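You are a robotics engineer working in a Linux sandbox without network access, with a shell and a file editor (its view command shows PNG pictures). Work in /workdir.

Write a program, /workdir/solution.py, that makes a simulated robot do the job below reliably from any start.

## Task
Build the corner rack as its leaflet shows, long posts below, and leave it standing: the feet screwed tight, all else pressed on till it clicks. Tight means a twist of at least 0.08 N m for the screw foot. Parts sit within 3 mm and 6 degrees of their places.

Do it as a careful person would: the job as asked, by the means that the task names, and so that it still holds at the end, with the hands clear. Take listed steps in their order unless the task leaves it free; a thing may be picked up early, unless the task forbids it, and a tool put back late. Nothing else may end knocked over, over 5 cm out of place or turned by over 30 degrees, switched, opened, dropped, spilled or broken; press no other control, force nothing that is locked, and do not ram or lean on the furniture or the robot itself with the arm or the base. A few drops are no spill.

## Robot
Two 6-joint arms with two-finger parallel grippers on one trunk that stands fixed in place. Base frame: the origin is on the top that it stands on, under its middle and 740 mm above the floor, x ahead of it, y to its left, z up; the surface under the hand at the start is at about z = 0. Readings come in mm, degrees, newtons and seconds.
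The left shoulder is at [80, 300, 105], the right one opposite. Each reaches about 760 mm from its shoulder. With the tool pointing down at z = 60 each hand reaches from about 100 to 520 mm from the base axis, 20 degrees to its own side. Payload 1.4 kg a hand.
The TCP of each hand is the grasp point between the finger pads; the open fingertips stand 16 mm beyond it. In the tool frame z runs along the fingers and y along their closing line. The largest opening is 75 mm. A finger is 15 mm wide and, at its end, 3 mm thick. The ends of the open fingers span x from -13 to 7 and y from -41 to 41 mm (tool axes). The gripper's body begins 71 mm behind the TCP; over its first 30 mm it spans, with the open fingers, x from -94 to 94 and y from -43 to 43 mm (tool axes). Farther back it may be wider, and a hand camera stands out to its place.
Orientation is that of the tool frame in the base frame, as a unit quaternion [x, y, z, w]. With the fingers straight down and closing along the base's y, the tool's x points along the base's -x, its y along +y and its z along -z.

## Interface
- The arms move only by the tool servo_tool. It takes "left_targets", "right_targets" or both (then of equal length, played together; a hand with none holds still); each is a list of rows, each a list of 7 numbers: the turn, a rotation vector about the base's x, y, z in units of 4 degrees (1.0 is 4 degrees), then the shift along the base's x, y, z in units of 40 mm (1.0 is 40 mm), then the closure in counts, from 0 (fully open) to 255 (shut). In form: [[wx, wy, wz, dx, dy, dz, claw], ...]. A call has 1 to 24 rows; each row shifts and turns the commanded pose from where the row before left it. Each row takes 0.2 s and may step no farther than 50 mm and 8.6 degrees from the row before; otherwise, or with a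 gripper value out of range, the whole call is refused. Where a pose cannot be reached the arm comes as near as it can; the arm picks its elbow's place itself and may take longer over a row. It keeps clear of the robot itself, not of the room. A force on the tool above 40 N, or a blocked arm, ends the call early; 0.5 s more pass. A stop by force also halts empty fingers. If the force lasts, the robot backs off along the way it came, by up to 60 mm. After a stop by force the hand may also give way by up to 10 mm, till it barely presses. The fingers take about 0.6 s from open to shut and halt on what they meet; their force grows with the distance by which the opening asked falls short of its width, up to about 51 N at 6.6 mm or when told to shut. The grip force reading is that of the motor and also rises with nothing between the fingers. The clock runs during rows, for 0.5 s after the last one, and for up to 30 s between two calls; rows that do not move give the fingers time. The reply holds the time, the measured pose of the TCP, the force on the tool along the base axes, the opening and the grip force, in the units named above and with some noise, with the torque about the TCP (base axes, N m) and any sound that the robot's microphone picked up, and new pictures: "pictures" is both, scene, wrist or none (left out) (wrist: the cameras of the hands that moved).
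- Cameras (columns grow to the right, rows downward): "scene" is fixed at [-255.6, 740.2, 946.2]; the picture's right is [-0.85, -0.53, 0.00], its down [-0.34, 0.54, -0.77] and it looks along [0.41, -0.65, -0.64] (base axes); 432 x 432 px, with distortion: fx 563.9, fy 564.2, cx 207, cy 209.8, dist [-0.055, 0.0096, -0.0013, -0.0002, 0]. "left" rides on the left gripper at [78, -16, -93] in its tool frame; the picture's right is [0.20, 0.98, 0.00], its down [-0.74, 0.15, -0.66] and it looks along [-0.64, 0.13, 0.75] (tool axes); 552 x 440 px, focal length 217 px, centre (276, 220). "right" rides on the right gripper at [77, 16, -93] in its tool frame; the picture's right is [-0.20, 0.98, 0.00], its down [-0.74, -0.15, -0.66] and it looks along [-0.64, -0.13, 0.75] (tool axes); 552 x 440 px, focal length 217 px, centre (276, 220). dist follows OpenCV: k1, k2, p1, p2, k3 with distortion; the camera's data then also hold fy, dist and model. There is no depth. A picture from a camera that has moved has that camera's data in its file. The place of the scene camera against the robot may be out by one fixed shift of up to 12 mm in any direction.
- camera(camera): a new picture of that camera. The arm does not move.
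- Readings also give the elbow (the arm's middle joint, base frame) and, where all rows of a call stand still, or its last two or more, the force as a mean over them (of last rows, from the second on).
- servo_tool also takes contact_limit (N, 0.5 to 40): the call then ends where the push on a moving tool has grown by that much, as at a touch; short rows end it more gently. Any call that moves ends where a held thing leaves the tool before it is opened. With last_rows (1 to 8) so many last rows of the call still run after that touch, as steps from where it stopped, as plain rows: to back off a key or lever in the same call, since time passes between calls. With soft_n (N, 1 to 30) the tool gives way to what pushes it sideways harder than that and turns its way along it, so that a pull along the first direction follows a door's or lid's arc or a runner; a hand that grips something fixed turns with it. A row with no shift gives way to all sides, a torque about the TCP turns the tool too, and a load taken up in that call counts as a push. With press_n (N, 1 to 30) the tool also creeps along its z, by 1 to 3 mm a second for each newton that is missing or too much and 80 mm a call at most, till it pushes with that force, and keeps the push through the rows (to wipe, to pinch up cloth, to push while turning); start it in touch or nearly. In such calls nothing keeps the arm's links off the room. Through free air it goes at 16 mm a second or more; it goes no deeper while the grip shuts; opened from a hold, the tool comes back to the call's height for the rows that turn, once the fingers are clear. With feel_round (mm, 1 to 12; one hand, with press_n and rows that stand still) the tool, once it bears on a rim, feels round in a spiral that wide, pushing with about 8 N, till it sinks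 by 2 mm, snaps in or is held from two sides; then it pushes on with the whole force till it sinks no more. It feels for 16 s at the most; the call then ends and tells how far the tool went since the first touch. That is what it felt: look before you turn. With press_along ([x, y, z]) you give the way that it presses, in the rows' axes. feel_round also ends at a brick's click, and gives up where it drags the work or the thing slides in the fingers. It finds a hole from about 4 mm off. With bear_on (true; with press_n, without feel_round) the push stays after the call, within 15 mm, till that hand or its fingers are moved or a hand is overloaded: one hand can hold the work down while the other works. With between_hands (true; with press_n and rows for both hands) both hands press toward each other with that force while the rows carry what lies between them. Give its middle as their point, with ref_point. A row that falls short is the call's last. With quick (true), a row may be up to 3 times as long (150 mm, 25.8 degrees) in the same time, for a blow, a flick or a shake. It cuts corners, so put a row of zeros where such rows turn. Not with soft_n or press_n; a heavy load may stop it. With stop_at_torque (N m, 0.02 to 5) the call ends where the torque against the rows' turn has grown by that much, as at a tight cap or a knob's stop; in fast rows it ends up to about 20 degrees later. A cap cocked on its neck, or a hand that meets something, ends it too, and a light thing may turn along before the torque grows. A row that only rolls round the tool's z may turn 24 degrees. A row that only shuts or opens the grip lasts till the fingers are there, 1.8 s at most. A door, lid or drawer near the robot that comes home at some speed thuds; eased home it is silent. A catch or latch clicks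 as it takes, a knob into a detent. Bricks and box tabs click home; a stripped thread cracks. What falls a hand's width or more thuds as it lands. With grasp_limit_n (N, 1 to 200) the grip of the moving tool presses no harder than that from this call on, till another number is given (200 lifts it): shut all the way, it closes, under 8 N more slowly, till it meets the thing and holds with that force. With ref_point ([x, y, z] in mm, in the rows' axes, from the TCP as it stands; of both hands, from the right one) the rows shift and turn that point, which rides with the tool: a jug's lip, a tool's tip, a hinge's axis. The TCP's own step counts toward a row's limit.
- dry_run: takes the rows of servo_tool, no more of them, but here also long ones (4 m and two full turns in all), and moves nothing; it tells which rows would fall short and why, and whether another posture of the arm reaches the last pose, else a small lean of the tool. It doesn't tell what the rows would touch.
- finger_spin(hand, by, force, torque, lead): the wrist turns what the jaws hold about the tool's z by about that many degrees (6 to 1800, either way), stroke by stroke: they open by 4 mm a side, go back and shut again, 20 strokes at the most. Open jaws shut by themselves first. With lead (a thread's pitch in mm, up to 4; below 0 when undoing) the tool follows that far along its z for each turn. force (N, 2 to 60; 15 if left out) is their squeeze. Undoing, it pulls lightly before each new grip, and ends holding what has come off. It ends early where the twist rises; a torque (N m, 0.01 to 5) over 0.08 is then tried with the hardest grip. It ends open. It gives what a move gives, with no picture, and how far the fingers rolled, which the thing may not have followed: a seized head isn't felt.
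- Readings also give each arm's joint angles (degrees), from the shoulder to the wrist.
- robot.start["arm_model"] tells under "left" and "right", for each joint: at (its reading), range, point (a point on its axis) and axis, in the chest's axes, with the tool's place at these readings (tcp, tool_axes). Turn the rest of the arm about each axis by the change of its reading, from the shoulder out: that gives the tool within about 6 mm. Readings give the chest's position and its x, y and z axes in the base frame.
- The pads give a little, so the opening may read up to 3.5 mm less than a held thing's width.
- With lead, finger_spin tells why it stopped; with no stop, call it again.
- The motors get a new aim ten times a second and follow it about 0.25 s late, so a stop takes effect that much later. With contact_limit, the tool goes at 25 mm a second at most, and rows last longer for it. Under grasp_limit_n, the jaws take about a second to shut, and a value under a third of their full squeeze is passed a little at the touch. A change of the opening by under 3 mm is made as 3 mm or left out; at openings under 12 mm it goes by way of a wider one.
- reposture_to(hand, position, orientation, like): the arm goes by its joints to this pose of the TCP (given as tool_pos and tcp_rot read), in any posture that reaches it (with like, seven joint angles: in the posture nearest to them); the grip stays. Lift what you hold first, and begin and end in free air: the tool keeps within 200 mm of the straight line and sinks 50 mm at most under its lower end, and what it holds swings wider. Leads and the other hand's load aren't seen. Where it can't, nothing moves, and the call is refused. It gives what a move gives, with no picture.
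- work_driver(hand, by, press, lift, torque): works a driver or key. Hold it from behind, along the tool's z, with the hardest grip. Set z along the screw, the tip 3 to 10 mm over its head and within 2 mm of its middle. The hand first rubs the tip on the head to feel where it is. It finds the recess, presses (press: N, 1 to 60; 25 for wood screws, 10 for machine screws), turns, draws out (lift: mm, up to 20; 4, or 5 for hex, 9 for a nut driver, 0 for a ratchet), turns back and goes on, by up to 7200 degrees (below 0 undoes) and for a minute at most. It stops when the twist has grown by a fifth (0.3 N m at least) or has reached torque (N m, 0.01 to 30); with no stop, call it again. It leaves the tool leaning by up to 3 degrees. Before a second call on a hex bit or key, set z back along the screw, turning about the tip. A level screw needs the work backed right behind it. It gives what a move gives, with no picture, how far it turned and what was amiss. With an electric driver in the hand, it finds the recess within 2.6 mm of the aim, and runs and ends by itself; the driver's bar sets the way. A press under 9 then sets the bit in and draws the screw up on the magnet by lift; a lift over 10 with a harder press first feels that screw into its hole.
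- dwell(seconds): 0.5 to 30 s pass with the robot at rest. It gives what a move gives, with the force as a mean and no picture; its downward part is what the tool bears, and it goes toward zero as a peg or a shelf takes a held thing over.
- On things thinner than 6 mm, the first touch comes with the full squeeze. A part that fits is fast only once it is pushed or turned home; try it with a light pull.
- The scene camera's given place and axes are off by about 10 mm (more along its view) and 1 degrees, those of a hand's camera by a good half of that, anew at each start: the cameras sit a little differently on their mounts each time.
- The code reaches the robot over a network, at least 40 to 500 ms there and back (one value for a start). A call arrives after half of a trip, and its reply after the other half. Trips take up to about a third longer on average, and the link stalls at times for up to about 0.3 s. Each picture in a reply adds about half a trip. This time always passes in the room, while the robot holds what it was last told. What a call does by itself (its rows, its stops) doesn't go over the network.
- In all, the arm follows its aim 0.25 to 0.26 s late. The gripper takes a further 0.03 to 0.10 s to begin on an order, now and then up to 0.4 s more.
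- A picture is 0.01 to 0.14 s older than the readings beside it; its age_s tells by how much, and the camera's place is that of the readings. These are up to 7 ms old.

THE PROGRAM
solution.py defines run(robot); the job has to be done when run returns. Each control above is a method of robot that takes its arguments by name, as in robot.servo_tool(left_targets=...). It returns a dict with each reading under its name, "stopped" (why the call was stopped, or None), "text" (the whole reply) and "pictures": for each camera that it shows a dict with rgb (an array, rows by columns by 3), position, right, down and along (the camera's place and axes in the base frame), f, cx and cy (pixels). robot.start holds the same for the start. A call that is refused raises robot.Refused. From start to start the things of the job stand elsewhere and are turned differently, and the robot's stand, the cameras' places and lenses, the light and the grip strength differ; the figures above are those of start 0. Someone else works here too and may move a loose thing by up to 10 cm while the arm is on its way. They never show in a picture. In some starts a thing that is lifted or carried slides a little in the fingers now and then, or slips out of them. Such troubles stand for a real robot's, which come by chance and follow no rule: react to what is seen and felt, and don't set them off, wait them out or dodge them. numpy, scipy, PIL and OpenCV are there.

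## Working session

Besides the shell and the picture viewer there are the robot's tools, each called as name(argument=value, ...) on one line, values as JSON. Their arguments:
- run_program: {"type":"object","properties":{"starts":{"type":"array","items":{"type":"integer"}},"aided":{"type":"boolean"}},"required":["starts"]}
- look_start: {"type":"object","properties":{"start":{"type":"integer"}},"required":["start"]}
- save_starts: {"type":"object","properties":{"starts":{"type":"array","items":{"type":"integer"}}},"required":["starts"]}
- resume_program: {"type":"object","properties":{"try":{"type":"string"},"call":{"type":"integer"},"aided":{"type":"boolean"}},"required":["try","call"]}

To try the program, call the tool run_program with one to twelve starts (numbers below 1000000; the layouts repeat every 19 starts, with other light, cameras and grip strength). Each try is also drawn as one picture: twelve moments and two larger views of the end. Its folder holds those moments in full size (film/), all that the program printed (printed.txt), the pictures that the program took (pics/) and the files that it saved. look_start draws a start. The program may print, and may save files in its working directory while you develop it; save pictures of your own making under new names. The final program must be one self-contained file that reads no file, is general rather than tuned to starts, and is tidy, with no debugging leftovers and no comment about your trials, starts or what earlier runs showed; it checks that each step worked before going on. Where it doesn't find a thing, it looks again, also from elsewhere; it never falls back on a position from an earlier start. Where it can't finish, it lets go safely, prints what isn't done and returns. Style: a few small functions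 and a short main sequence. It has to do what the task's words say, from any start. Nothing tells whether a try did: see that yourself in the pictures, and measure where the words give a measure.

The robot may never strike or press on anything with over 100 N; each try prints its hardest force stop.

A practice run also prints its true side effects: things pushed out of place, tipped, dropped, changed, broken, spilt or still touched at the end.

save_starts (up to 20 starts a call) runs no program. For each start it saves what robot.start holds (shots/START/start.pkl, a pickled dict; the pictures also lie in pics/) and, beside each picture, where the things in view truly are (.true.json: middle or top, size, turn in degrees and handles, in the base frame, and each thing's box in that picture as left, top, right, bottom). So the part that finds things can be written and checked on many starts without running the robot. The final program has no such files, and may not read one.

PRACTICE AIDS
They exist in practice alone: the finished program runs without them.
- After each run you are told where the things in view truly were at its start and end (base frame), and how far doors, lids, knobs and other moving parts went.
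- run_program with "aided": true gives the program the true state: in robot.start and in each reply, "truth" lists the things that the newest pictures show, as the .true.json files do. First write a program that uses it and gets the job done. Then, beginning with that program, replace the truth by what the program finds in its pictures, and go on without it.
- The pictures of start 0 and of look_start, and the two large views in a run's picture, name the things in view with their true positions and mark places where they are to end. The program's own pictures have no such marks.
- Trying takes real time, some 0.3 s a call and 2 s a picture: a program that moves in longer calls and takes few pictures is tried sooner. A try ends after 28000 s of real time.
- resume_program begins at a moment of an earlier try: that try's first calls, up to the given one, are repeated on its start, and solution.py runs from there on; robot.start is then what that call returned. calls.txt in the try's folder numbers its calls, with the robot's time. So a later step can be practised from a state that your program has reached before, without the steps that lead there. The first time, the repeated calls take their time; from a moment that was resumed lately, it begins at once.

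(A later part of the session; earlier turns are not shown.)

run_program(starts=[214,215,216,217,218,219,220], aided=false)

```text
start 214: the program ran to its end; ended at 2002 s after 918 calls; force stops 0; side effects: none; picture: runs/062_start214/film.png
truly, at the start (base frame, mm): grey corner tray middle [389.0, -182.0, 15.0], turned 107.0 degrees; screw foot middle [270.0, -354.0, 23.0], turned -90.0 degrees; screw foot middle [270.0, -410.0, 23.0], turned -90.0 degrees; screw foot middle [270.0, -466.0, 23.0], turned -90.0 degrees; long post middle [438.0, -354.0, 59.0], turned -90.0 degrees; long post middle [438.0, -410.0, 59.0], turned -90.0 degrees; long post middle [438.0, -466.0, 59.0], turned -90.0 degrees; pink corner tray middle [220.0, 80.0, 15.0], turned -117.0 degrees; short post middle [382.0, -354.0, 43.0], turned -90.0 degrees; short post middle [382.0, -410.0, 43.0], turned -90.0 degrees; short post middle [382.0, -466.0, 43.0], turned -90.0 degrees; white corner tray middle [462.0, 100.0, 15.0], turned -87.0 degrees; post finial middle [245.0, -151.0, 11.0], turned 58.0 degrees; post finial middle [209.0, -403.0, 11.0], turned -89.0 degrees; post finial middle [241.0, -509.0, 11.0], turned -5.0 degrees; guard rail middle [489.0, -410.0, 30.0], turned -90.0 degrees
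truly, at the end (base frame, mm): grey corner tray middle [427.0, -139.0, 31.0], turned -104.0 degrees; screw foot middle [422.0, -45.0, 14.0], turned 59.0 degrees; screw foot middle [378.0, -220.0, 14.0], turned 110.0 degrees; long post middle [378.0, -220.0, 86.0], turned -105.0 degrees; long post middle [422.0, -45.0, 86.0], turned -43.0 degrees; pink corner tray middle [427.0, -139.0, 141.0], turned -104.0 degrees; short post middle [488.0, -154.0, 181.0], turned -59.0 degrees; short post middle [379.0, -220.0, 180.0], turned -74.0 degrees; short post middle [421.0, -45.0, 180.0], turned -44.0 degrees; white corner tray middle [427.0, -139.0, 220.0], turned -104.0 degrees; post finial middle [488.0, -154.0, 239.0], turned -141.0 degrees; post finial middle [379.0, -220.0, 239.0], turned -113.0 degrees; post finial middle [421.0, -45.0, 239.0], turned 156.0 degrees; guard rail middle [372.0, -126.0, 246.0], turned -104.0 degrees; drawer knob middle [380.0, 270.0, 20.0], turned -90.0 degrees; little drawer middle [270.0, 264.0, 19.0], turned -180.0 degrees
The rack stands: the feet are tight and all else has clicked home.

start 215: the program ran to its end; ended at 2831 s after 1134 calls; force stops 0; side effects: none; picture: runs/062_start215/film.png
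truly, at the start (base frame, mm): grey corner tray middle [326.0, -82.0, 15.0], turned 94.0 degrees; screw foot middle [270.0, -254.0, 23.0], turned -90.0 degrees; screw foot middle [270.0, -310.0, 23.0], turned -90.0 degrees; screw foot middle [270.0, -366.0, 23.0], turned -90.0 degrees; long post middle [438.0, -254.0, 59.0], turned -90.0 degrees; long post middle [438.0, -310.0, 59.0], turned -90.0 degrees; long post middle [438.0, -366.0, 59.0], turned -90.0 degrees; pink corner tray middle [240.0, 169.0, 15.0], turned 28.0 degrees; short post middle [382.0, -254.0, 43.0], turned -90.0 degrees; short post middle [382.0, -310.0, 43.0], turned -90.0 degrees; short post middle [382.0, -366.0, 43.0], turned -90.0 degrees; white corner tray middle [469.0, 160.0, 15.0], turned -90.0 degrees; post finial middle [512.0, -94.0, 11.0], turned -174.0 degrees; post finial middle [173.0, -232.0, 11.0], turned -23.0 degrees; post finial middle [387.0, -420.0, 11.0], turned 179.0 degrees; guard rail middle [511.0, -377.0, 4.0], turned 41.0 degrees
truly, at the end (base frame, mm): grey corner tray middle [276.0, -62.0, 31.0], turned 167.0 degrees; screw foot middle [370.0, -56.0, 14.0], turned -51.0 degrees; screw foot middle [194.0, -15.0, 14.0], turned 2.0 degrees; long post middle [194.0, -15.0, 86.0], turned 3.0 degrees; long post middle [370.0, -56.0, 86.0], turned -57.0 degrees; pink corner tray middle [276.0, -62.0, 141.0], turned 167.0 degrees; short post middle [194.0, -15.0, 180.0], turned 17.0 degrees; short post middle [370.0, -56.0, 180.0], turned -13.0 degrees; white corner tray middle [276.0, -62.0, 220.0], turned 167.0 degrees; post finial middle [370.0, -56.0, 239.0], turned 89.0 degrees; post finial middle [261.0, -123.0, 239.0], turned 175.0 degrees; post finial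 middle [194.0, -15.0, 239.0], turned -111.0 degrees; guard rail middle [288.0, -7.0, 246.0], turned 167.0 degrees; post block middle [376.0, -310.0, 11.0], turned -90.0 degrees; little drawer middle [270.0, 364.0, 19.0], turned -180.0 degrees; little drawer middle [270.0, 486.0, 19.0], turned -180.0 degrees
The rack stands: the feet are tight and all else has clicked home.

start 216: the program ran to its end; ended at 2084 s after 884 calls; force stops 0; side effects: none; picture: runs/062_start216/film.png
truly, at the start (base frame, mm): grey corner tray middle [341.0, -205.0, 15.0], turned 89.0 degrees; screw foot middle [275.0, -367.0, 23.0], turned -96.0 degrees; screw foot middle [269.0, -423.0, 23.0], turned -96.0 degrees; screw foot middle [263.0, -478.0, 23.0], turned -96.0 degrees; long post middle [442.0, -385.0, 59.0], turned -96.0 degrees; long post middle [436.0, -441.0, 59.0], turned -96.0 degrees; long post middle [430.0, -496.0, 59.0], turned -96.0 degrees; pink corner tray middle [207.0, 41.0, 15.0], turned 34.0 degrees; short post middle [387.0, -379.0, 43.0], turned -96.0 degrees; short post middle [381.0, -435.0, 43.0], turned -96.0 degrees; short post middle [374.0, -490.0, 43.0], turned -96.0 degrees; white corner tray middle [456.0, 66.0, 15.0], turned -85.0 degrees; post finial middle [182.0, -249.0, 11.0], turned -162.0 degrees; post finial middle [493.0, -125.0, 11.0], turned -136.0 degrees; post finial middle [503.0, -239.0, 11.0], turned 156.0 degrees; guard rail middle [487.0, -447.0, 30.0], turned -96.0 degrees
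truly, at the end (base frame, mm): grey corner tray middle [339.0, -137.0, 31.0], turned -76.0 degrees; screw foot middle [291.0, -57.0, 14.0], turned 73.0 degrees; screw foot middle [335.0, -232.0, 14.0], turned -176.0 degrees; long post middle [401.0, -122.0, 86.0], turned -76.0 degrees; long post middle [335.0, -232.0, 86.0], turned -120.0 degrees; long post middle [291.0, -57.0, 86.0], turned -15.0 degrees; pink corner tray middle [339.0, -137.0, 141.0], turned -76.0 degrees; short post middle [335.0, -232.0, 180.0], turned -76.0 degrees; short post middle [291.0, -57.0, 180.0], turned -15.0 degrees; white corner tray middle [339.0, -137.0, 220.0], turned -76.0 degrees; post finial middle [401.0, -122.0, 239.0], turned 42.0 degrees; post finial middle [335.0, -232.0, 239.0], turned -104.0 degrees; post finial middle [291.0, -57.0, 239.0], turned 51.0 degrees; guard rail middle [285.0, -152.0, 246.0], turned -76.0 degrees; drawer knob middle [380.0, 270.0, 20.0], turned -90.0 degrees; little drawer middle [270.0, 264.0, 19.0], turned -180.0 degrees
The rack stands: the feet are tight and all else has clicked home.

start 217: the program ran to its end; ended at 2064 s after 1077 calls; force stops 0; side effects: none; picture: runs/062_start217/film.png
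truly, at the start (base frame, mm): grey corner tray middle [401.0, -74.0, 15.0], turned 81.0 degrees; screw foot middle [237.0, -255.0, 23.0], turned -85.0 degrees; screw foot middle [241.0, -311.0, 23.0], turned -85.0 degrees; screw foot middle [246.0, -367.0, 23.0], turned -85.0 degrees; long post middle [404.0, -241.0, 59.0], turned -85.0 degrees; long post middle [409.0, -297.0, 59.0], turned -85.0 degrees; long post middle [413.0, -353.0, 59.0], turned -85.0 degrees; pink corner tray middle [261.0, 174.0, 15.0], turned -110.0 degrees; short post middle [348.0, -246.0, 43.0], turned -85.0 degrees; short post middle [353.0, -302.0, 43.0], turned -85.0 degrees; short post middle [358.0, -357.0, 43.0], turned -85.0 degrees; white corner tray middle [469.0, 160.0, 15.0], turned -90.0 degrees; post finial middle [555.0, -378.0, 11.0], turned 162.0 degrees; post finial middle [233.0, -83.0, 11.0], turned -84.0 degrees; post finial middle [402.0, -399.0, 11.0], turned 37.0 degrees; guard rail middle [460.0, -293.0, 30.0], turned -85.0 degrees
truly, at the end (base frame, mm): grey corner tray middle [383.0, -15.0, 31.0], turned -63.0 degrees; screw foot middle [317.0, 53.0, 14.0], turned 68.0 degrees; screw foot middle [400.0, -108.0, 14.0], turned 132.0 degrees; long post middle [439.0, 14.0, 86.0], turned -62.0 degrees; long post middle [400.0, -108.0, 86.0], turned -63.0 degrees; long post middle [317.0, 53.0, 86.0], turned -17.0 degrees; pink corner tray middle [383.0, -15.0, 141.0], turned -62.0 degrees; short post middle [439.0, 14.0, 181.0], turned -32.0 degrees; short post middle [400.0, -108.0, 180.0], turned -48.0 degrees; short post middle [317.0, 53.0, 180.0], turned -18.0 degrees; white corner tray middle [383.0, -15.0, 220.0], turned -63.0 degrees; post finial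 middle [317.0, 53.0, 239.0], turned -154.0 degrees; post finial middle [439.0, 14.0, 239.0], turned 124.0 degrees; post finial middle [400.0, -108.0, 239.0], turned -149.0 degrees; guard rail middle [333.0, -41.0, 246.0], turned -63.0 degrees; post block middle [346.0, -302.0, 11.0], turned -85.0 degrees
The rack stands: the feet are tight and all else has clicked home.

start 218: the program ran to its end; ended at 2154 s after 951 calls; force stops 0; side effects: none; picture: runs/062_start218/film.png
truly, at the start (base frame, mm): grey corner tray middle [304.0, -87.0, 15.0], turned 92.0 degrees; screw foot middle [270.0, -254.0, 23.0], turned -90.0 degrees; screw foot middle [270.0, -310.0, 23.0], turned -90.0 degrees; screw foot middle [270.0, -366.0, 23.0], turned -90.0 degrees; long post middle [438.0, -254.0, 59.0], turned -90.0 degrees; long post middle [438.0, -310.0, 59.0], turned -90.0 degrees; long post middle [438.0, -366.0, 59.0], turned -90.0 degrees; pink corner tray middle [233.0, 147.0, 15.0], turned -98.0 degrees; short post middle [382.0, -254.0, 43.0], turned -90.0 degrees; short post middle [382.0, -310.0, 43.0], turned -90.0 degrees; short post middle [382.0, -366.0, 43.0], turned -90.0 degrees; white corner tray middle [461.0, 165.0, 15.0], turned -89.0 degrees; post finial middle [174.0, -94.0, 11.0], turned -153.0 degrees; post finial middle [230.0, -432.0, 11.0], turned -86.0 degrees; post finial middle [466.0, -207.0, 11.0], turned -89.0 degrees; guard rail middle [489.0, -310.0, 30.0], turned -90.0 degrees
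truly, at the end (base frame, mm): grey corner tray middle [379.0, -79.0, 31.0], turned -105.0 degrees; screw foot middle [376.0, 16.0, 14.0], turned 35.0 degrees; screw foot middle [440.0, -95.0, 14.0], turned 73.0 degrees; screw foot middle [330.0, -159.0, 14.0], turned 89.0 degrees; long post middle [440.0, -95.0, 86.0], turned -60.0 degrees; long post middle [330.0, -159.0, 86.0], turned -105.0 degrees; long post middle [376.0, 16.0, 86.0], turned -45.0 degrees; pink corner tray middle [379.0, -79.0, 141.0], turned -105.0 degrees; short post middle [376.0, 16.0, 180.0], turned -90.0 degrees; short post middle [330.0, -159.0, 180.0], turned -59.0 degrees; short post middle [440.0, -95.0, 181.0], turned -60.0 degrees; white corner tray middle [379.0, -79.0, 220.0], turned -105.0 degrees; post finial middle [329.0, -159.0, 239.0], turned -114.0 degrees; post finial middle [376.0, 16.0, 239.0], turned 108.0 degrees; post finial middle [440.0, -95.0, 239.0], turned -60.0 degrees; guard rail middle [325.0, -64.0, 246.0], turned -105.0 degrees
The rack stands: the feet are tight and all else has clicked home.

start 219: the program ran to its end; ended at 2207 s after 979 calls; force stops 0; side effects: none; picture: runs/062_start219/film.png
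truly, at the start (base frame, mm): grey corner tray middle [349.0, -62.0, 15.0], turned 90.0 degrees; screw foot middle [248.0, -257.0, 23.0], turned -91.0 degrees; screw foot middle [247.0, -313.0, 23.0], turned -91.0 degrees; screw foot middle [246.0, -369.0, 23.0], turned -91.0 degrees; long post middle [421.0, -260.0, 59.0], turned -89.0 degrees; long post middle [415.0, -315.0, 59.0], turned -91.0 degrees; long post middle [414.0, -371.0, 59.0], turned -91.0 degrees; pink corner tray middle [260.0, 170.0, 15.0], turned -92.0 degrees; short post middle [360.0, -258.0, 43.0], turned -91.0 degrees; short post middle [359.0, -314.0, 43.0], turned -91.0 degrees; short post middle [358.0, -370.0, 43.0], turned -91.0 degrees; white corner tray middle [465.0, 159.0, 15.0], turned -89.0 degrees; post finial middle [226.0, -206.0, 11.0], turned -4.0 degrees; post finial middle [491.0, -125.0, 11.0], turned 89.0 degrees; post finial middle [362.0, -206.0, 11.0], turned 24.0 degrees; guard rail middle [466.0, -316.0, 30.0], turned -91.0 degrees
truly, at the end (base frame, mm): grey corner tray middle [356.0, -18.0, 31.0], turned -75.0 degrees; screw foot middle [306.0, 62.0, 14.0], turned 61.0 degrees; screw foot middle [353.0, -113.0, 14.0], turned -96.0 degrees; long post middle [353.0, -113.0, 86.0], turned -30.0 degrees; long post middle [306.0, 62.0, 86.0], turned -30.0 degrees; pink corner tray middle [356.0, -18.0, 141.0], turned -75.0 degrees; short post middle [353.0, -113.0, 180.0], turned -16.0 degrees; short post middle [306.0, 62.0, 180.0], turned -29.0 degrees; white corner tray middle [356.0, -18.0, 220.0], turned -75.0 degrees; post finial middle [306.0, 62.0, 239.0], turned 130.0 degrees; post finial middle [417.0, -2.0, 239.0], turned -81.0 degrees; post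 finial middle [353.0, -113.0, 239.0], turned -72.0 degrees; guard rail middle [301.0, -33.0, 246.0], turned -75.0 degrees; post block middle [352.0, -314.0, 11.0], turned -91.0 degrees; little drawer middle [270.0, 364.0, 19.0], turned -180.0 degrees; knob block middle [430.0, 370.0, 9.0], turned -90.0 degrees
The rack stands: the feet are tight and all else has clicked home.

start 220: the program ran to its end; ended at 2022 s after 950 calls; force stops 0; side effects: none; picture: runs/062_start220/film.png
truly, at the start (base frame, mm): grey corner tray middle [378.0, -68.0, 15.0], turned 95.0 degrees; screw foot middle [284.0, -258.0, 23.0], turned -90.0 degrees; screw foot middle [284.0, -314.0, 23.0], turned -90.0 degrees; screw foot middle [284.0, -370.0, 23.0], turned -90.0 degrees; long post middle [452.0, -260.0, 59.0], turned -90.0 degrees; long post middle [452.0, -316.0, 59.0], turned -90.0 degrees; long post middle [452.0, -372.0, 59.0], turned -90.0 degrees; pink corner tray middle [166.0, 55.0, 15.0], turned 87.0 degrees; short post middle [396.0, -259.0, 43.0], turned -90.0 degrees; short post middle [396.0, -315.0, 43.0], turned -90.0 degrees; short post middle [396.0, -371.0, 43.0], turned -90.0 degrees; white corner tray middle [413.0, 172.0, 15.0], turned -85.0 degrees; post finial middle [210.0, -336.0, 11.0], turned -7.0 degrees; post finial middle [299.0, -204.0, 11.0], turned 16.0 degrees; post finial middle [210.0, -289.0, 11.0], turned -30.0 degrees; guard rail middle [204.0, -137.0, 4.0], turned 72.0 degrees
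truly, at the end (base frame, mm): grey corner tray middle [424.0, -116.0, 31.0], turned 149.0 degrees; screw foot middle [515.0, -139.0, 14.0], turned -66.0 degrees; screw foot middle [391.0, -170.0, 14.0], turned -72.0 degrees; screw foot middle [360.0, -45.0, 14.0], turned -25.0 degrees; long post middle [391.0, -170.0, 86.0], turned -46.0 degrees; long post middle [360.0, -45.0, 86.0], turned -46.0 degrees; long post middle [515.0, -139.0, 86.0], turned -106.0 degrees; pink corner tray middle [424.0, -115.0, 141.0], turned 149.0 degrees; short post middle [515.0, -139.0, 180.0], turned -91.0 degrees; short post middle [360.0, -45.0, 180.0], turned -31.0 degrees; short post middle [391.0, -170.0, 181.0], turned -46.0 degrees; white corner tray middle [424.0, -115.0, 220.0], turned 149.0 degrees; post finial middle [515.0, -138.0, 239.0], turned -78.0 degrees; post finial middle [391.0, -170.0, 239.0], turned -84.0 degrees; post finial middle [360.0, -46.0, 239.0], turned 46.0 degrees; guard rail middle [452.0, -67.0, 246.0], turned 149.0 degrees
The rack stands: the feet are tight and all else has clicked home.
```

```bash
cd /workdir; cat ends.py; python3 ends.py 062; for s in 214 215 216 217 218 219 220; do echo == $s; cat runs/062_start$s/printed.txt; done
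```

```text
import sys,glob
from PIL import Image,ImageDraw
ds=[d for a in sys.argv[1:] for d in sorted(glob.glob('runs/%s*'%a))]
W=Image.new('RGB',(4*400,400*((len(ds)+3)//4)))
for i,d in enumerate(ds):
    im=Image.open(sorted(glob.glob(d+'/film/*'))[-1]).convert('RGB'); w,h=im.size
    im=im.crop((int(w*.15),int(h*.05),int(w*.95),int(h*.85))).resize((400,400),Image.LANCZOS); ImageDraw.Draw(im).text((5,385),d[5:],fill=(255,0,0)); W.paste(im,(i%4*400,i//4*400))
W.save('o.png')
== 214
The rack stands: the feet are tight and all else has clicked home.
== 215
The rack stands: the feet are tight and all else has clicked home.
== 216
The rack stands: the feet are tight and all else has clicked home.
== 217
The rack stands: the feet are tight and all else has clicked home.
== 218
The rack stands: the feet are tight and all else has clicked home.
== 219
The rack stands: the feet are tight and all else has clicked home.
== 220
The rack stands: the feet are tight and all else has clicked home.
```

View /workdir/o.png

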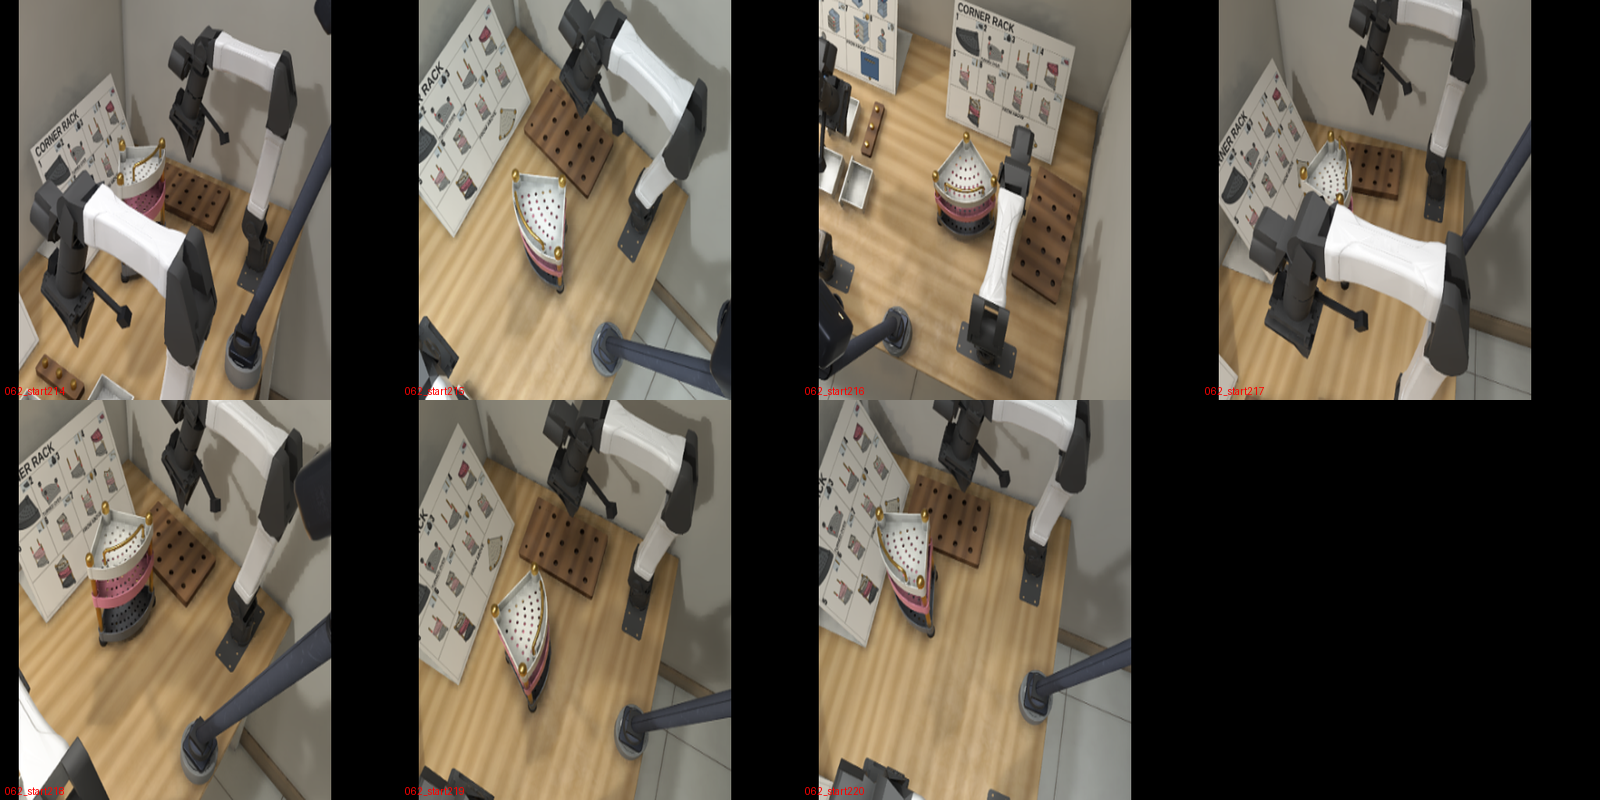

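run_program(starts=[221,222,223,224,225,226,227], aided=false)

```text
start 221: the program ran to its end; ended at 2522 s after 1086 calls; force stops 0; side effects: none; picture: runs/063_start221/film.png
truly, at the start (base frame, mm): grey corner tray middle [373.0, -61.0, 15.0], turned 90.0 degrees; screw foot middle [268.0, -243.0, 23.0], turned -85.0 degrees; screw foot middle [272.0, -299.0, 23.0], turned -85.0 degrees; screw foot middle [277.0, -354.0, 23.0], turned -85.0 degrees; long post middle [435.0, -229.0, 59.0], turned -85.0 degrees; long post middle [440.0, -284.0, 59.0], turned -85.0 degrees; long post middle [445.0, -340.0, 59.0], turned -85.0 degrees; pink corner tray middle [177.0, 118.0, 15.0], turned -72.0 degrees; short post middle [379.0, -233.0, 43.0], turned -85.0 degrees; short post middle [384.0, -289.0, 43.0], turned -85.0 degrees; short post middle [389.0, -345.0, 43.0], turned -85.0 degrees; white corner tray middle [469.0, 160.0, 15.0], turned -90.0 degrees; post finial middle [192.0, -171.0, 11.0], turned -29.0 degrees; post finial middle [380.0, -418.0, 11.0], turned -139.0 degrees; post finial middle [186.0, -73.0, 11.0], turned -64.0 degrees; guard rail middle [274.0, -110.0, 4.0], turned -90.0 degrees
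truly, at the end (base frame, mm): grey corner tray middle [427.0, -99.0, 31.0], turned -180.0 degrees; screw foot middle [427.0, -163.0, 14.0], turned -77.0 degrees; screw foot middle [336.0, -72.0, 14.0], turned 33.0 degrees; long post middle [427.0, -163.0, 86.0], turned -89.0 degrees; long post middle [336.0, -72.0, 86.0], turned -74.0 degrees; long post middle [517.0, -72.0, 86.0], turned -59.0 degrees; pink corner tray middle [427.0, -99.0, 141.0], turned 180.0 degrees; short post middle [517.0, -72.0, 180.0], turned -120.0 degrees; short post middle [336.0, -72.0, 180.0], turned -45.0 degrees; short post middle [427.0, -163.0, 181.0], turned -45.0 degrees; white corner tray middle [427.0, -99.0, 220.0], turned 180.0 degrees; post finial middle [336.0, -72.0, 239.0], turned -113.0 degrees; post finial middle [517.0, -72.0, 239.0], turned 121.0 degrees; post finial middle [427.0, -163.0, 239.0], turned -111.0 degrees; guard rail middle [426.0, -43.0, 246.0], turned 180.0 degrees; post block middle [377.0, -290.0, 11.0], turned -85.0 degrees
the white tray is not where it was; trying again
The rack stands: the feet are tight and all else has clicked home.

start 222: the program ran to its end; ended at 2450 s after 1062 calls; force stops 0; side effects: none; picture: runs/063_start222/film.png
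truly, at the start (base frame, mm): grey corner tray middle [397.0, -68.0, 15.0], turned 84.0 degrees; screw foot middle [248.0, -224.0, 23.0], turned -96.0 degrees; screw foot middle [242.0, -280.0, 23.0], turned -96.0 degrees; screw foot middle [237.0, -336.0, 23.0], turned -96.0 degrees; long post middle [415.0, -241.0, 59.0], turned -96.0 degrees; long post middle [408.0, -296.0, 59.0], turned -94.0 degrees; long post middle [404.0, -353.0, 59.0], turned -96.0 degrees; pink corner tray middle [173.0, 63.0, 15.0], turned -96.0 degrees; short post middle [359.0, -236.0, 43.0], turned -96.0 degrees; short post middle [354.0, -291.0, 43.0], turned -96.0 degrees; short post middle [348.0, -347.0, 43.0], turned -96.0 degrees; white corner tray middle [469.0, 160.0, 15.0], turned -90.0 degrees; post finial middle [409.0, -416.0, 11.0], turned 107.0 degrees; post finial middle [307.0, -414.0, 11.0], turned 86.0 degrees; post finial middle [190.0, -271.0, 11.0], turned 128.0 degrees; guard rail middle [460.0, -302.0, 30.0], turned -96.0 degrees
truly, at the end (base frame, mm): grey corner tray middle [399.0, -61.0, 31.0], turned -104.0 degrees; screw foot middle [460.0, -77.0, 14.0], turned 16.0 degrees; screw foot middle [350.0, -142.0, 14.0], turned -54.0 degrees; long post middle [460.0, -77.0, 86.0], turned -90.0 degrees; long post middle [395.0, 33.0, 86.0], turned -42.0 degrees; long post middle [350.0, -142.0, 86.0], turned -74.0 degrees; pink corner tray middle [399.0, -61.0, 141.0], turned -104.0 degrees; short post middle [395.0, 33.0, 180.0], turned -104.0 degrees; short post middle [351.0, -142.0, 180.0], turned -59.0 degrees; short post middle [460.0, -77.0, 181.0], turned -30.0 degrees; white corner tray middle [399.0, -61.0, 220.0], turned -104.0 degrees;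 post finial middle [395.0, 33.0, 239.0], turned 128.0 degrees; post finial middle [351.0, -142.0, 239.0], turned -152.0 degrees; post finial middle [460.0, -77.0, 239.0], turned -40.0 degrees; guard rail middle [345.0, -48.0, 246.0], turned -104.0 degrees; post block middle [347.0, -291.0, 11.0], turned -96.0 degrees
The rack stands: the feet are tight and all else has clicked home.

start 223: the program ran to its end; ended at 3278 s after 1346 calls; force stops 1, the hardest at 40 N; side effects: none; picture: runs/063_start223/film.png
truly, at the start (base frame, mm): grey corner tray middle [339.0, -160.0, 15.0], turned 88.0 degrees; screw foot middle [186.0, -360.0, 23.0], turned -91.0 degrees; screw foot middle [185.0, -416.0, 23.0], turned -91.0 degrees; screw foot middle [184.0, -472.0, 23.0], turned -91.0 degrees; long post middle [354.0, -363.0, 59.0], turned -91.0 degrees; long post middle [353.0, -419.0, 59.0], turned -91.0 degrees; long post middle [352.0, -475.0, 59.0], turned -91.0 degrees; pink corner tray middle [170.0, 66.0, 15.0], turned 175.0 degrees; short post middle [298.0, -362.0, 43.0], turned -91.0 degrees; short post middle [297.0, -418.0, 43.0], turned -91.0 degrees; short post middle [296.0, -474.0, 43.0], turned -91.0 degrees; white corner tray middle [437.0, 81.0, 15.0], turned -89.0 degrees; post finial middle [385.0, -302.0, 11.0], turned 103.0 degrees; post finial middle [285.0, -539.0, 11.0], turned 172.0 degrees; post finial middle [469.0, -184.0, 11.0], turned 156.0 degrees; guard rail middle [404.0, -420.0, 30.0], turned -91.0 degrees
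truly, at the end (base frame, mm): grey corner tray middle [344.0, -142.0, 31.0], turned -89.0 degrees; screw foot middle [318.0, -233.0, 14.0], turned -128.0 degrees; long post middle [407.0, -141.0, 86.0], turned -61.0 degrees; long post middle [318.0, -233.0, 86.0], turned -103.0 degrees; long post middle [315.0, -52.0, 86.0], turned 91.0 degrees; pink corner tray middle [344.0, -142.0, 141.0], turned -89.0 degrees; short post middle [407.0, -141.0, 181.0], turned -44.0 degrees; short post middle [318.0, -233.0, 180.0], turned -44.0 degrees; short post middle [315.0, -52.0, 180.0], turned 1.0 degrees; white corner tray middle [344.0, -142.0, 220.0], turned -89.0 degrees; post finial middle [407.0, -141.0, 239.0], turned -72.0 degrees; post finial middle [318.0, -233.0, 239.0], turned -142.0 degrees; post finial middle [315.0, -52.0, 239.0], turned 83.0 degrees; guard rail middle [288.0, -143.0, 246.0], turned -89.0 degrees; little drawer middle [270.0, 264.0, 19.0], turned -180.0 degrees; drawer knob middle [380.0, 270.0, 20.0], turned -90.0 degrees
stopped in row 9 (left hand): the force on the tool passed its limit at 40 N (the readings are from after the stop); the commanded pose is now the measured one; trying again
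stopped in row 8 (right hand): the held thing left the tool; the commanded pose is now the measured one; trying again
the finial is not where it was; trying again
The rack stands: the feet are tight and all else has clicked home.

start 224: the program ran to its end; ended at 2094 s after 1013 calls; force stops 0; side effects: none; picture: runs/063_start224/film.png
truly, at the start (base frame, mm): grey corner tray middle [333.0, -187.0, 15.0], turned 119.0 degrees; screw foot middle [237.0, -381.0, 23.0], turned -86.0 degrees; screw foot middle [241.0, -437.0, 23.0], turned -86.0 degrees; screw foot middle [246.0, -493.0, 23.0], turned -86.0 degrees; long post middle [404.0, -368.0, 59.0], turned -86.0 degrees; long post middle [409.0, -424.0, 59.0], turned -86.0 degrees; long post middle [413.0, -480.0, 59.0], turned -86.0 degrees; pink corner tray middle [207.0, 65.0, 15.0], turned -177.0 degrees; short post middle [349.0, -373.0, 43.0], turned -86.0 degrees; short post middle [353.0, -428.0, 43.0], turned -86.0 degrees; short post middle [357.0, -484.0, 43.0], turned -86.0 degrees; white corner tray middle [469.0, 60.0, 15.0], turned -90.0 degrees; post finial middle [175.0, -112.0, 11.0], turned 76.0 degrees; post finial middle [171.0, -356.0, 11.0], turned 89.0 degrees; post finial middle [191.0, -536.0, 11.0], turned -130.0 degrees; guard rail middle [460.0, -420.0, 30.0], turned -86.0 degrees
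truly, at the end (base frame, mm): grey corner tray middle [382.0, -139.0, 31.0], turned -90.0 degrees; screw foot middle [354.0, -48.0, 14.0], turned 148.0 degrees; screw foot middle [355.0, -229.0, 14.0], turned 143.0 degrees; long post middle [355.0, -229.0, 86.0], turned -51.0 degrees; long post middle [354.0, -48.0, 86.0], turned 90.0 degrees; pink corner tray middle [382.0, -139.0, 141.0], turned -90.0 degrees; short post middle [445.0, -138.0, 181.0], turned -30.0 degrees; short post middle [355.0, -229.0, 180.0], turned -74.0 degrees; short post middle [354.0, -48.0, 180.0], turned 90.0 degrees; white corner tray middle [382.0, -138.0, 220.0], turned -90.0 degrees; post finial middle [354.0, -229.0, 239.0], turned -170.0 degrees; post finial middle [445.0, -138.0, 239.0], turned -91.0 degrees; post finial middle [354.0, -48.0, 239.0], turned -100.0 degrees; guard rail middle [326.0, -139.0, 246.0], turned -90.0 degrees; drawer knob middle [380.0, 270.0, 20.0], turned -90.0 degrees; little drawer middle [270.0, 264.0, 19.0], turned -180.0 degrees
the right arm finds no free way; trying again
The rack stands: the feet are tight and all else has clicked home.

start 225: the program ran to its end; ended at 2202 s after 1020 calls; force stops 0; side effects: none; picture: runs/063_start225/film.png
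truly, at the start (base frame, mm): grey corner tray middle [385.0, -87.0, 15.0], turned 89.0 degrees; screw foot middle [273.0, -244.0, 23.0], turned -90.0 degrees; screw foot middle [273.0, -300.0, 23.0], turned -90.0 degrees; screw foot middle [272.0, -356.0, 23.0], turned -90.0 degrees; long post middle [441.0, -246.0, 59.0], turned -90.0 degrees; long post middle [441.0, -302.0, 59.0], turned -90.0 degrees; long post middle [440.0, -358.0, 59.0], turned -90.0 degrees; pink corner tray middle [216.0, 171.0, 15.0], turned -90.0 degrees; short post middle [385.0, -245.0, 43.0], turned -90.0 degrees; short post middle [385.0, -301.0, 43.0], turned -90.0 degrees; short post middle [384.0, -357.0, 43.0], turned -90.0 degrees; white corner tray middle [469.0, 160.0, 15.0], turned -90.0 degrees; post finial middle [259.0, -53.0, 11.0], turned -61.0 degrees; post finial middle [211.0, -295.0, 11.0], turned -121.0 degrees; post finial middle [561.0, -337.0, 11.0], turned 67.0 degrees; guard rail middle [422.0, -392.0, 16.0], turned 6.0 degrees
truly, at the end (base frame, mm): grey corner tray middle [362.0, -120.0, 31.0], turned 137.0 degrees; screw foot middle [446.0, -162.0, 14.0], turned -80.0 degrees; screw foot middle [318.0, -166.0, 14.0], turned -129.0 degrees; screw foot middle [315.0, -38.0, 14.0], turned -28.0 degrees; long post middle [446.0, -162.0, 86.0], turned -88.0 degrees; long post middle [315.0, -38.0, 86.0], turned -58.0 degrees; long post middle [318.0, -166.0, 86.0], turned -103.0 degrees; pink corner tray middle [362.0, -120.0, 141.0], turned 137.0 degrees; short post middle [446.0, -162.0, 180.0], turned -44.0 degrees; short post middle [315.0, -38.0, 180.0], turned -73.0 degrees; short post middle [318.0, -166.0, 181.0], turned -59.0 degrees; white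 corner tray middle [362.0, -120.0, 220.0], turned 137.0 degrees; post finial middle [318.0, -166.0, 239.0], turned -111.0 degrees; post finial middle [315.0, -38.0, 239.0], turned 70.0 degrees; post finial middle [446.0, -162.0, 239.0], turned -80.0 degrees; guard rail middle [400.0, -79.0, 246.0], turned 137.0 degrees
The rack stands: the feet are tight and all else has clicked home.

start 226: the program ran to its end; ended at 2173 s after 1081 calls; force stops 0; side effects: none; picture: runs/063_start226/film.png
truly, at the start (base frame, mm): grey corner tray middle [374.0, -182.0, 15.0], turned 94.0 degrees; screw foot middle [220.0, -334.0, 23.0], turned -93.0 degrees; screw foot middle [217.0, -390.0, 23.0], turned -93.0 degrees; screw foot middle [214.0, -446.0, 23.0], turned -93.0 degrees; long post middle [388.0, -343.0, 59.0], turned -93.0 degrees; long post middle [385.0, -399.0, 59.0], turned -93.0 degrees; long post middle [382.0, -455.0, 59.0], turned -93.0 degrees; pink corner tray middle [166.0, -28.0, 15.0], turned -81.0 degrees; short post middle [332.0, -340.0, 43.0], turned -93.0 degrees; short post middle [329.0, -396.0, 43.0], turned -93.0 degrees; short post middle [326.0, -452.0, 43.0], turned -93.0 degrees; white corner tray middle [430.0, 121.0, 15.0], turned -87.0 degrees; post finial middle [187.0, -211.0, 11.0], turned 61.0 degrees; post finial middle [545.0, -493.0, 11.0], turned -96.0 degrees; post finial middle [344.0, -537.0, 11.0], turned 73.0 degrees; guard rail middle [436.0, -402.0, 30.0], turned -93.0 degrees
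truly, at the end (base frame, mm): grey corner tray middle [336.0, -100.0, 31.0], turned -75.0 degrees; screw foot middle [397.0, -83.0, 14.0], turned 89.0 degrees; screw foot middle [286.0, -20.0, 14.0], turned 75.0 degrees; screw foot middle [333.0, -194.0, 14.0], turned -168.0 degrees; long post middle [397.0, -83.0, 86.0], turned -60.0 degrees; long post middle [333.0, -194.0, 86.0], turned -60.0 degrees; long post middle [286.0, -20.0, 86.0], turned 1.0 degrees; pink corner tray middle [336.0, -100.0, 141.0], turned -75.0 degrees; short post middle [397.0, -83.0, 181.0], turned -60.0 degrees; short post middle [333.0, -194.0, 180.0], turned -75.0 degrees; short post middle [286.0, -20.0, 180.0], turned 15.0 degrees; white corner tray middle [336.0, -100.0, 220.0], turned -75.0 degrees; post finial middle [397.0, -83.0, 239.0], turned 84.0 degrees; post finial middle [286.0, -20.0, 239.0], turned -159.0 degrees; post finial middle [333.0, -194.0, 239.0], turned 144.0 degrees; guard rail middle [282.0, -115.0, 246.0], turned -75.0 degrees
The rack stands: the feet are tight and all else has clicked home.

start 227: the program ran to its end; ended at 2564 s after 1071 calls; force stops 1, the hardest at 40 N; side effects: none; picture: runs/063_start227/film.png
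truly, at the start (base frame, mm): grey corner tray middle [380.0, -83.0, 15.0], turned 90.0 degrees; screw foot middle [270.0, -254.0, 23.0], turned -90.0 degrees; screw foot middle [270.0, -310.0, 23.0], turned -90.0 degrees; screw foot middle [270.0, -366.0, 23.0], turned -90.0 degrees; long post middle [438.0, -254.0, 59.0], turned -90.0 degrees; long post middle [438.0, -310.0, 59.0], turned -90.0 degrees; long post middle [438.0, -366.0, 59.0], turned -90.0 degrees; pink corner tray middle [172.0, 114.0, 15.0], turned -171.0 degrees; short post middle [382.0, -254.0, 43.0], turned -90.0 degrees; short post middle [382.0, -310.0, 43.0], turned -90.0 degrees; short post middle [382.0, -366.0, 43.0], turned -90.0 degrees; white corner tray middle [469.0, 160.0, 15.0], turned -90.0 degrees; post finial middle [211.0, -350.0, 11.0], turned 107.0 degrees; post finial middle [215.0, -248.0, 11.0], turned 154.0 degrees; post finial middle [464.0, -215.0, 10.0], turned 89.0 degrees; guard rail middle [512.0, -382.0, 4.0], turned 44.0 degrees
truly, at the end (base frame, mm): grey corner tray middle [341.0, -53.0, 31.0], turned 150.0 degrees; screw foot middle [433.0, -75.0, 14.0], turned -69.0 degrees; screw foot middle [309.0, -108.0, 14.0], turned -55.0 degrees; screw foot middle [276.0, 15.0, 14.0], turned 129.0 degrees; long post middle [433.0, -75.0, 86.0], turned -59.0 degrees; long post middle [276.0, 15.0, 86.0], turned -14.0 degrees; long post middle [309.0, -108.0, 86.0], turned -14.0 degrees; pink corner tray middle [341.0, -53.0, 141.0], turned 150.0 degrees; short post middle [433.0, -75.0, 180.0], turned -30.0 degrees; short post middle [276.0, 15.0, 180.0], turned -75.0 degrees; white corner tray middle [341.0, -53.0, 220.0], turned 150.0 degrees; post finial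 middle [433.0, -74.0, 239.0], turned -65.0 degrees; post finial middle [276.0, 15.0, 239.0], turned 62.0 degrees; post finial middle [309.0, -108.0, 239.0], turned -127.0 degrees; guard rail middle [368.0, -4.0, 246.0], turned 150.0 degrees; post block middle [375.0, -310.0, 11.0], turned -90.0 degrees
stopped in row 1 (right hand): the force on the tool passed its limit at 40 N (the readings are from after the stop); the commanded pose is now the measured one; trying again
the finial is not where it was; trying again
the guard rail is not where it was; trying again
The rack stands: the feet are tight and all else has clicked home.
```

```bash
cd /workdir; cmp final.py solution.py && echo same; python3 ends.py 063; for s in 221 223 224 227; do echo == $s; cat runs/063_start$s/printed.txt; done; grep -n -i "stopped\|left the tool\|thud\|crack" runs/063_start223/calls.txt runs/063_start227/calls.txt | head -20; head -5 runs/063_start223/calls.txt
```

```text
same
== 221
the white tray is not where it was; trying again
The rack stands: the feet are tight and all else has clicked home.
== 223
stopped in row 9 (left hand): the force on the tool passed its limit at 40 N (the readings are from after the stop); the commanded pose is now the measured one; trying again
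stopped in row 8 (right hand): the held thing left the tool; the commanded pose is now the measured one; trying again
the finial is not where it was; trying again
The rack stands: the feet are tight and all else has clicked home.
== 224
the right arm finds no free way; trying again
The rack stands: the feet are tight and all else has clicked home.
== 227
stopped in row 1 (right hand): the force on the tool passed its limit at 40 N (the readings are from after the stop); the commanded pose is now the measured one; trying again
the finial is not where it was; trying again
the guard rail is not where it was; trying again
The rack stands: the feet are tight and all else has clicked home.
1 1.3 s servo_tool
2 2.8 s servo_tool
3 5.3 s servo_tool
4 5.6 s camera
5 7.9 s servo_tool
```

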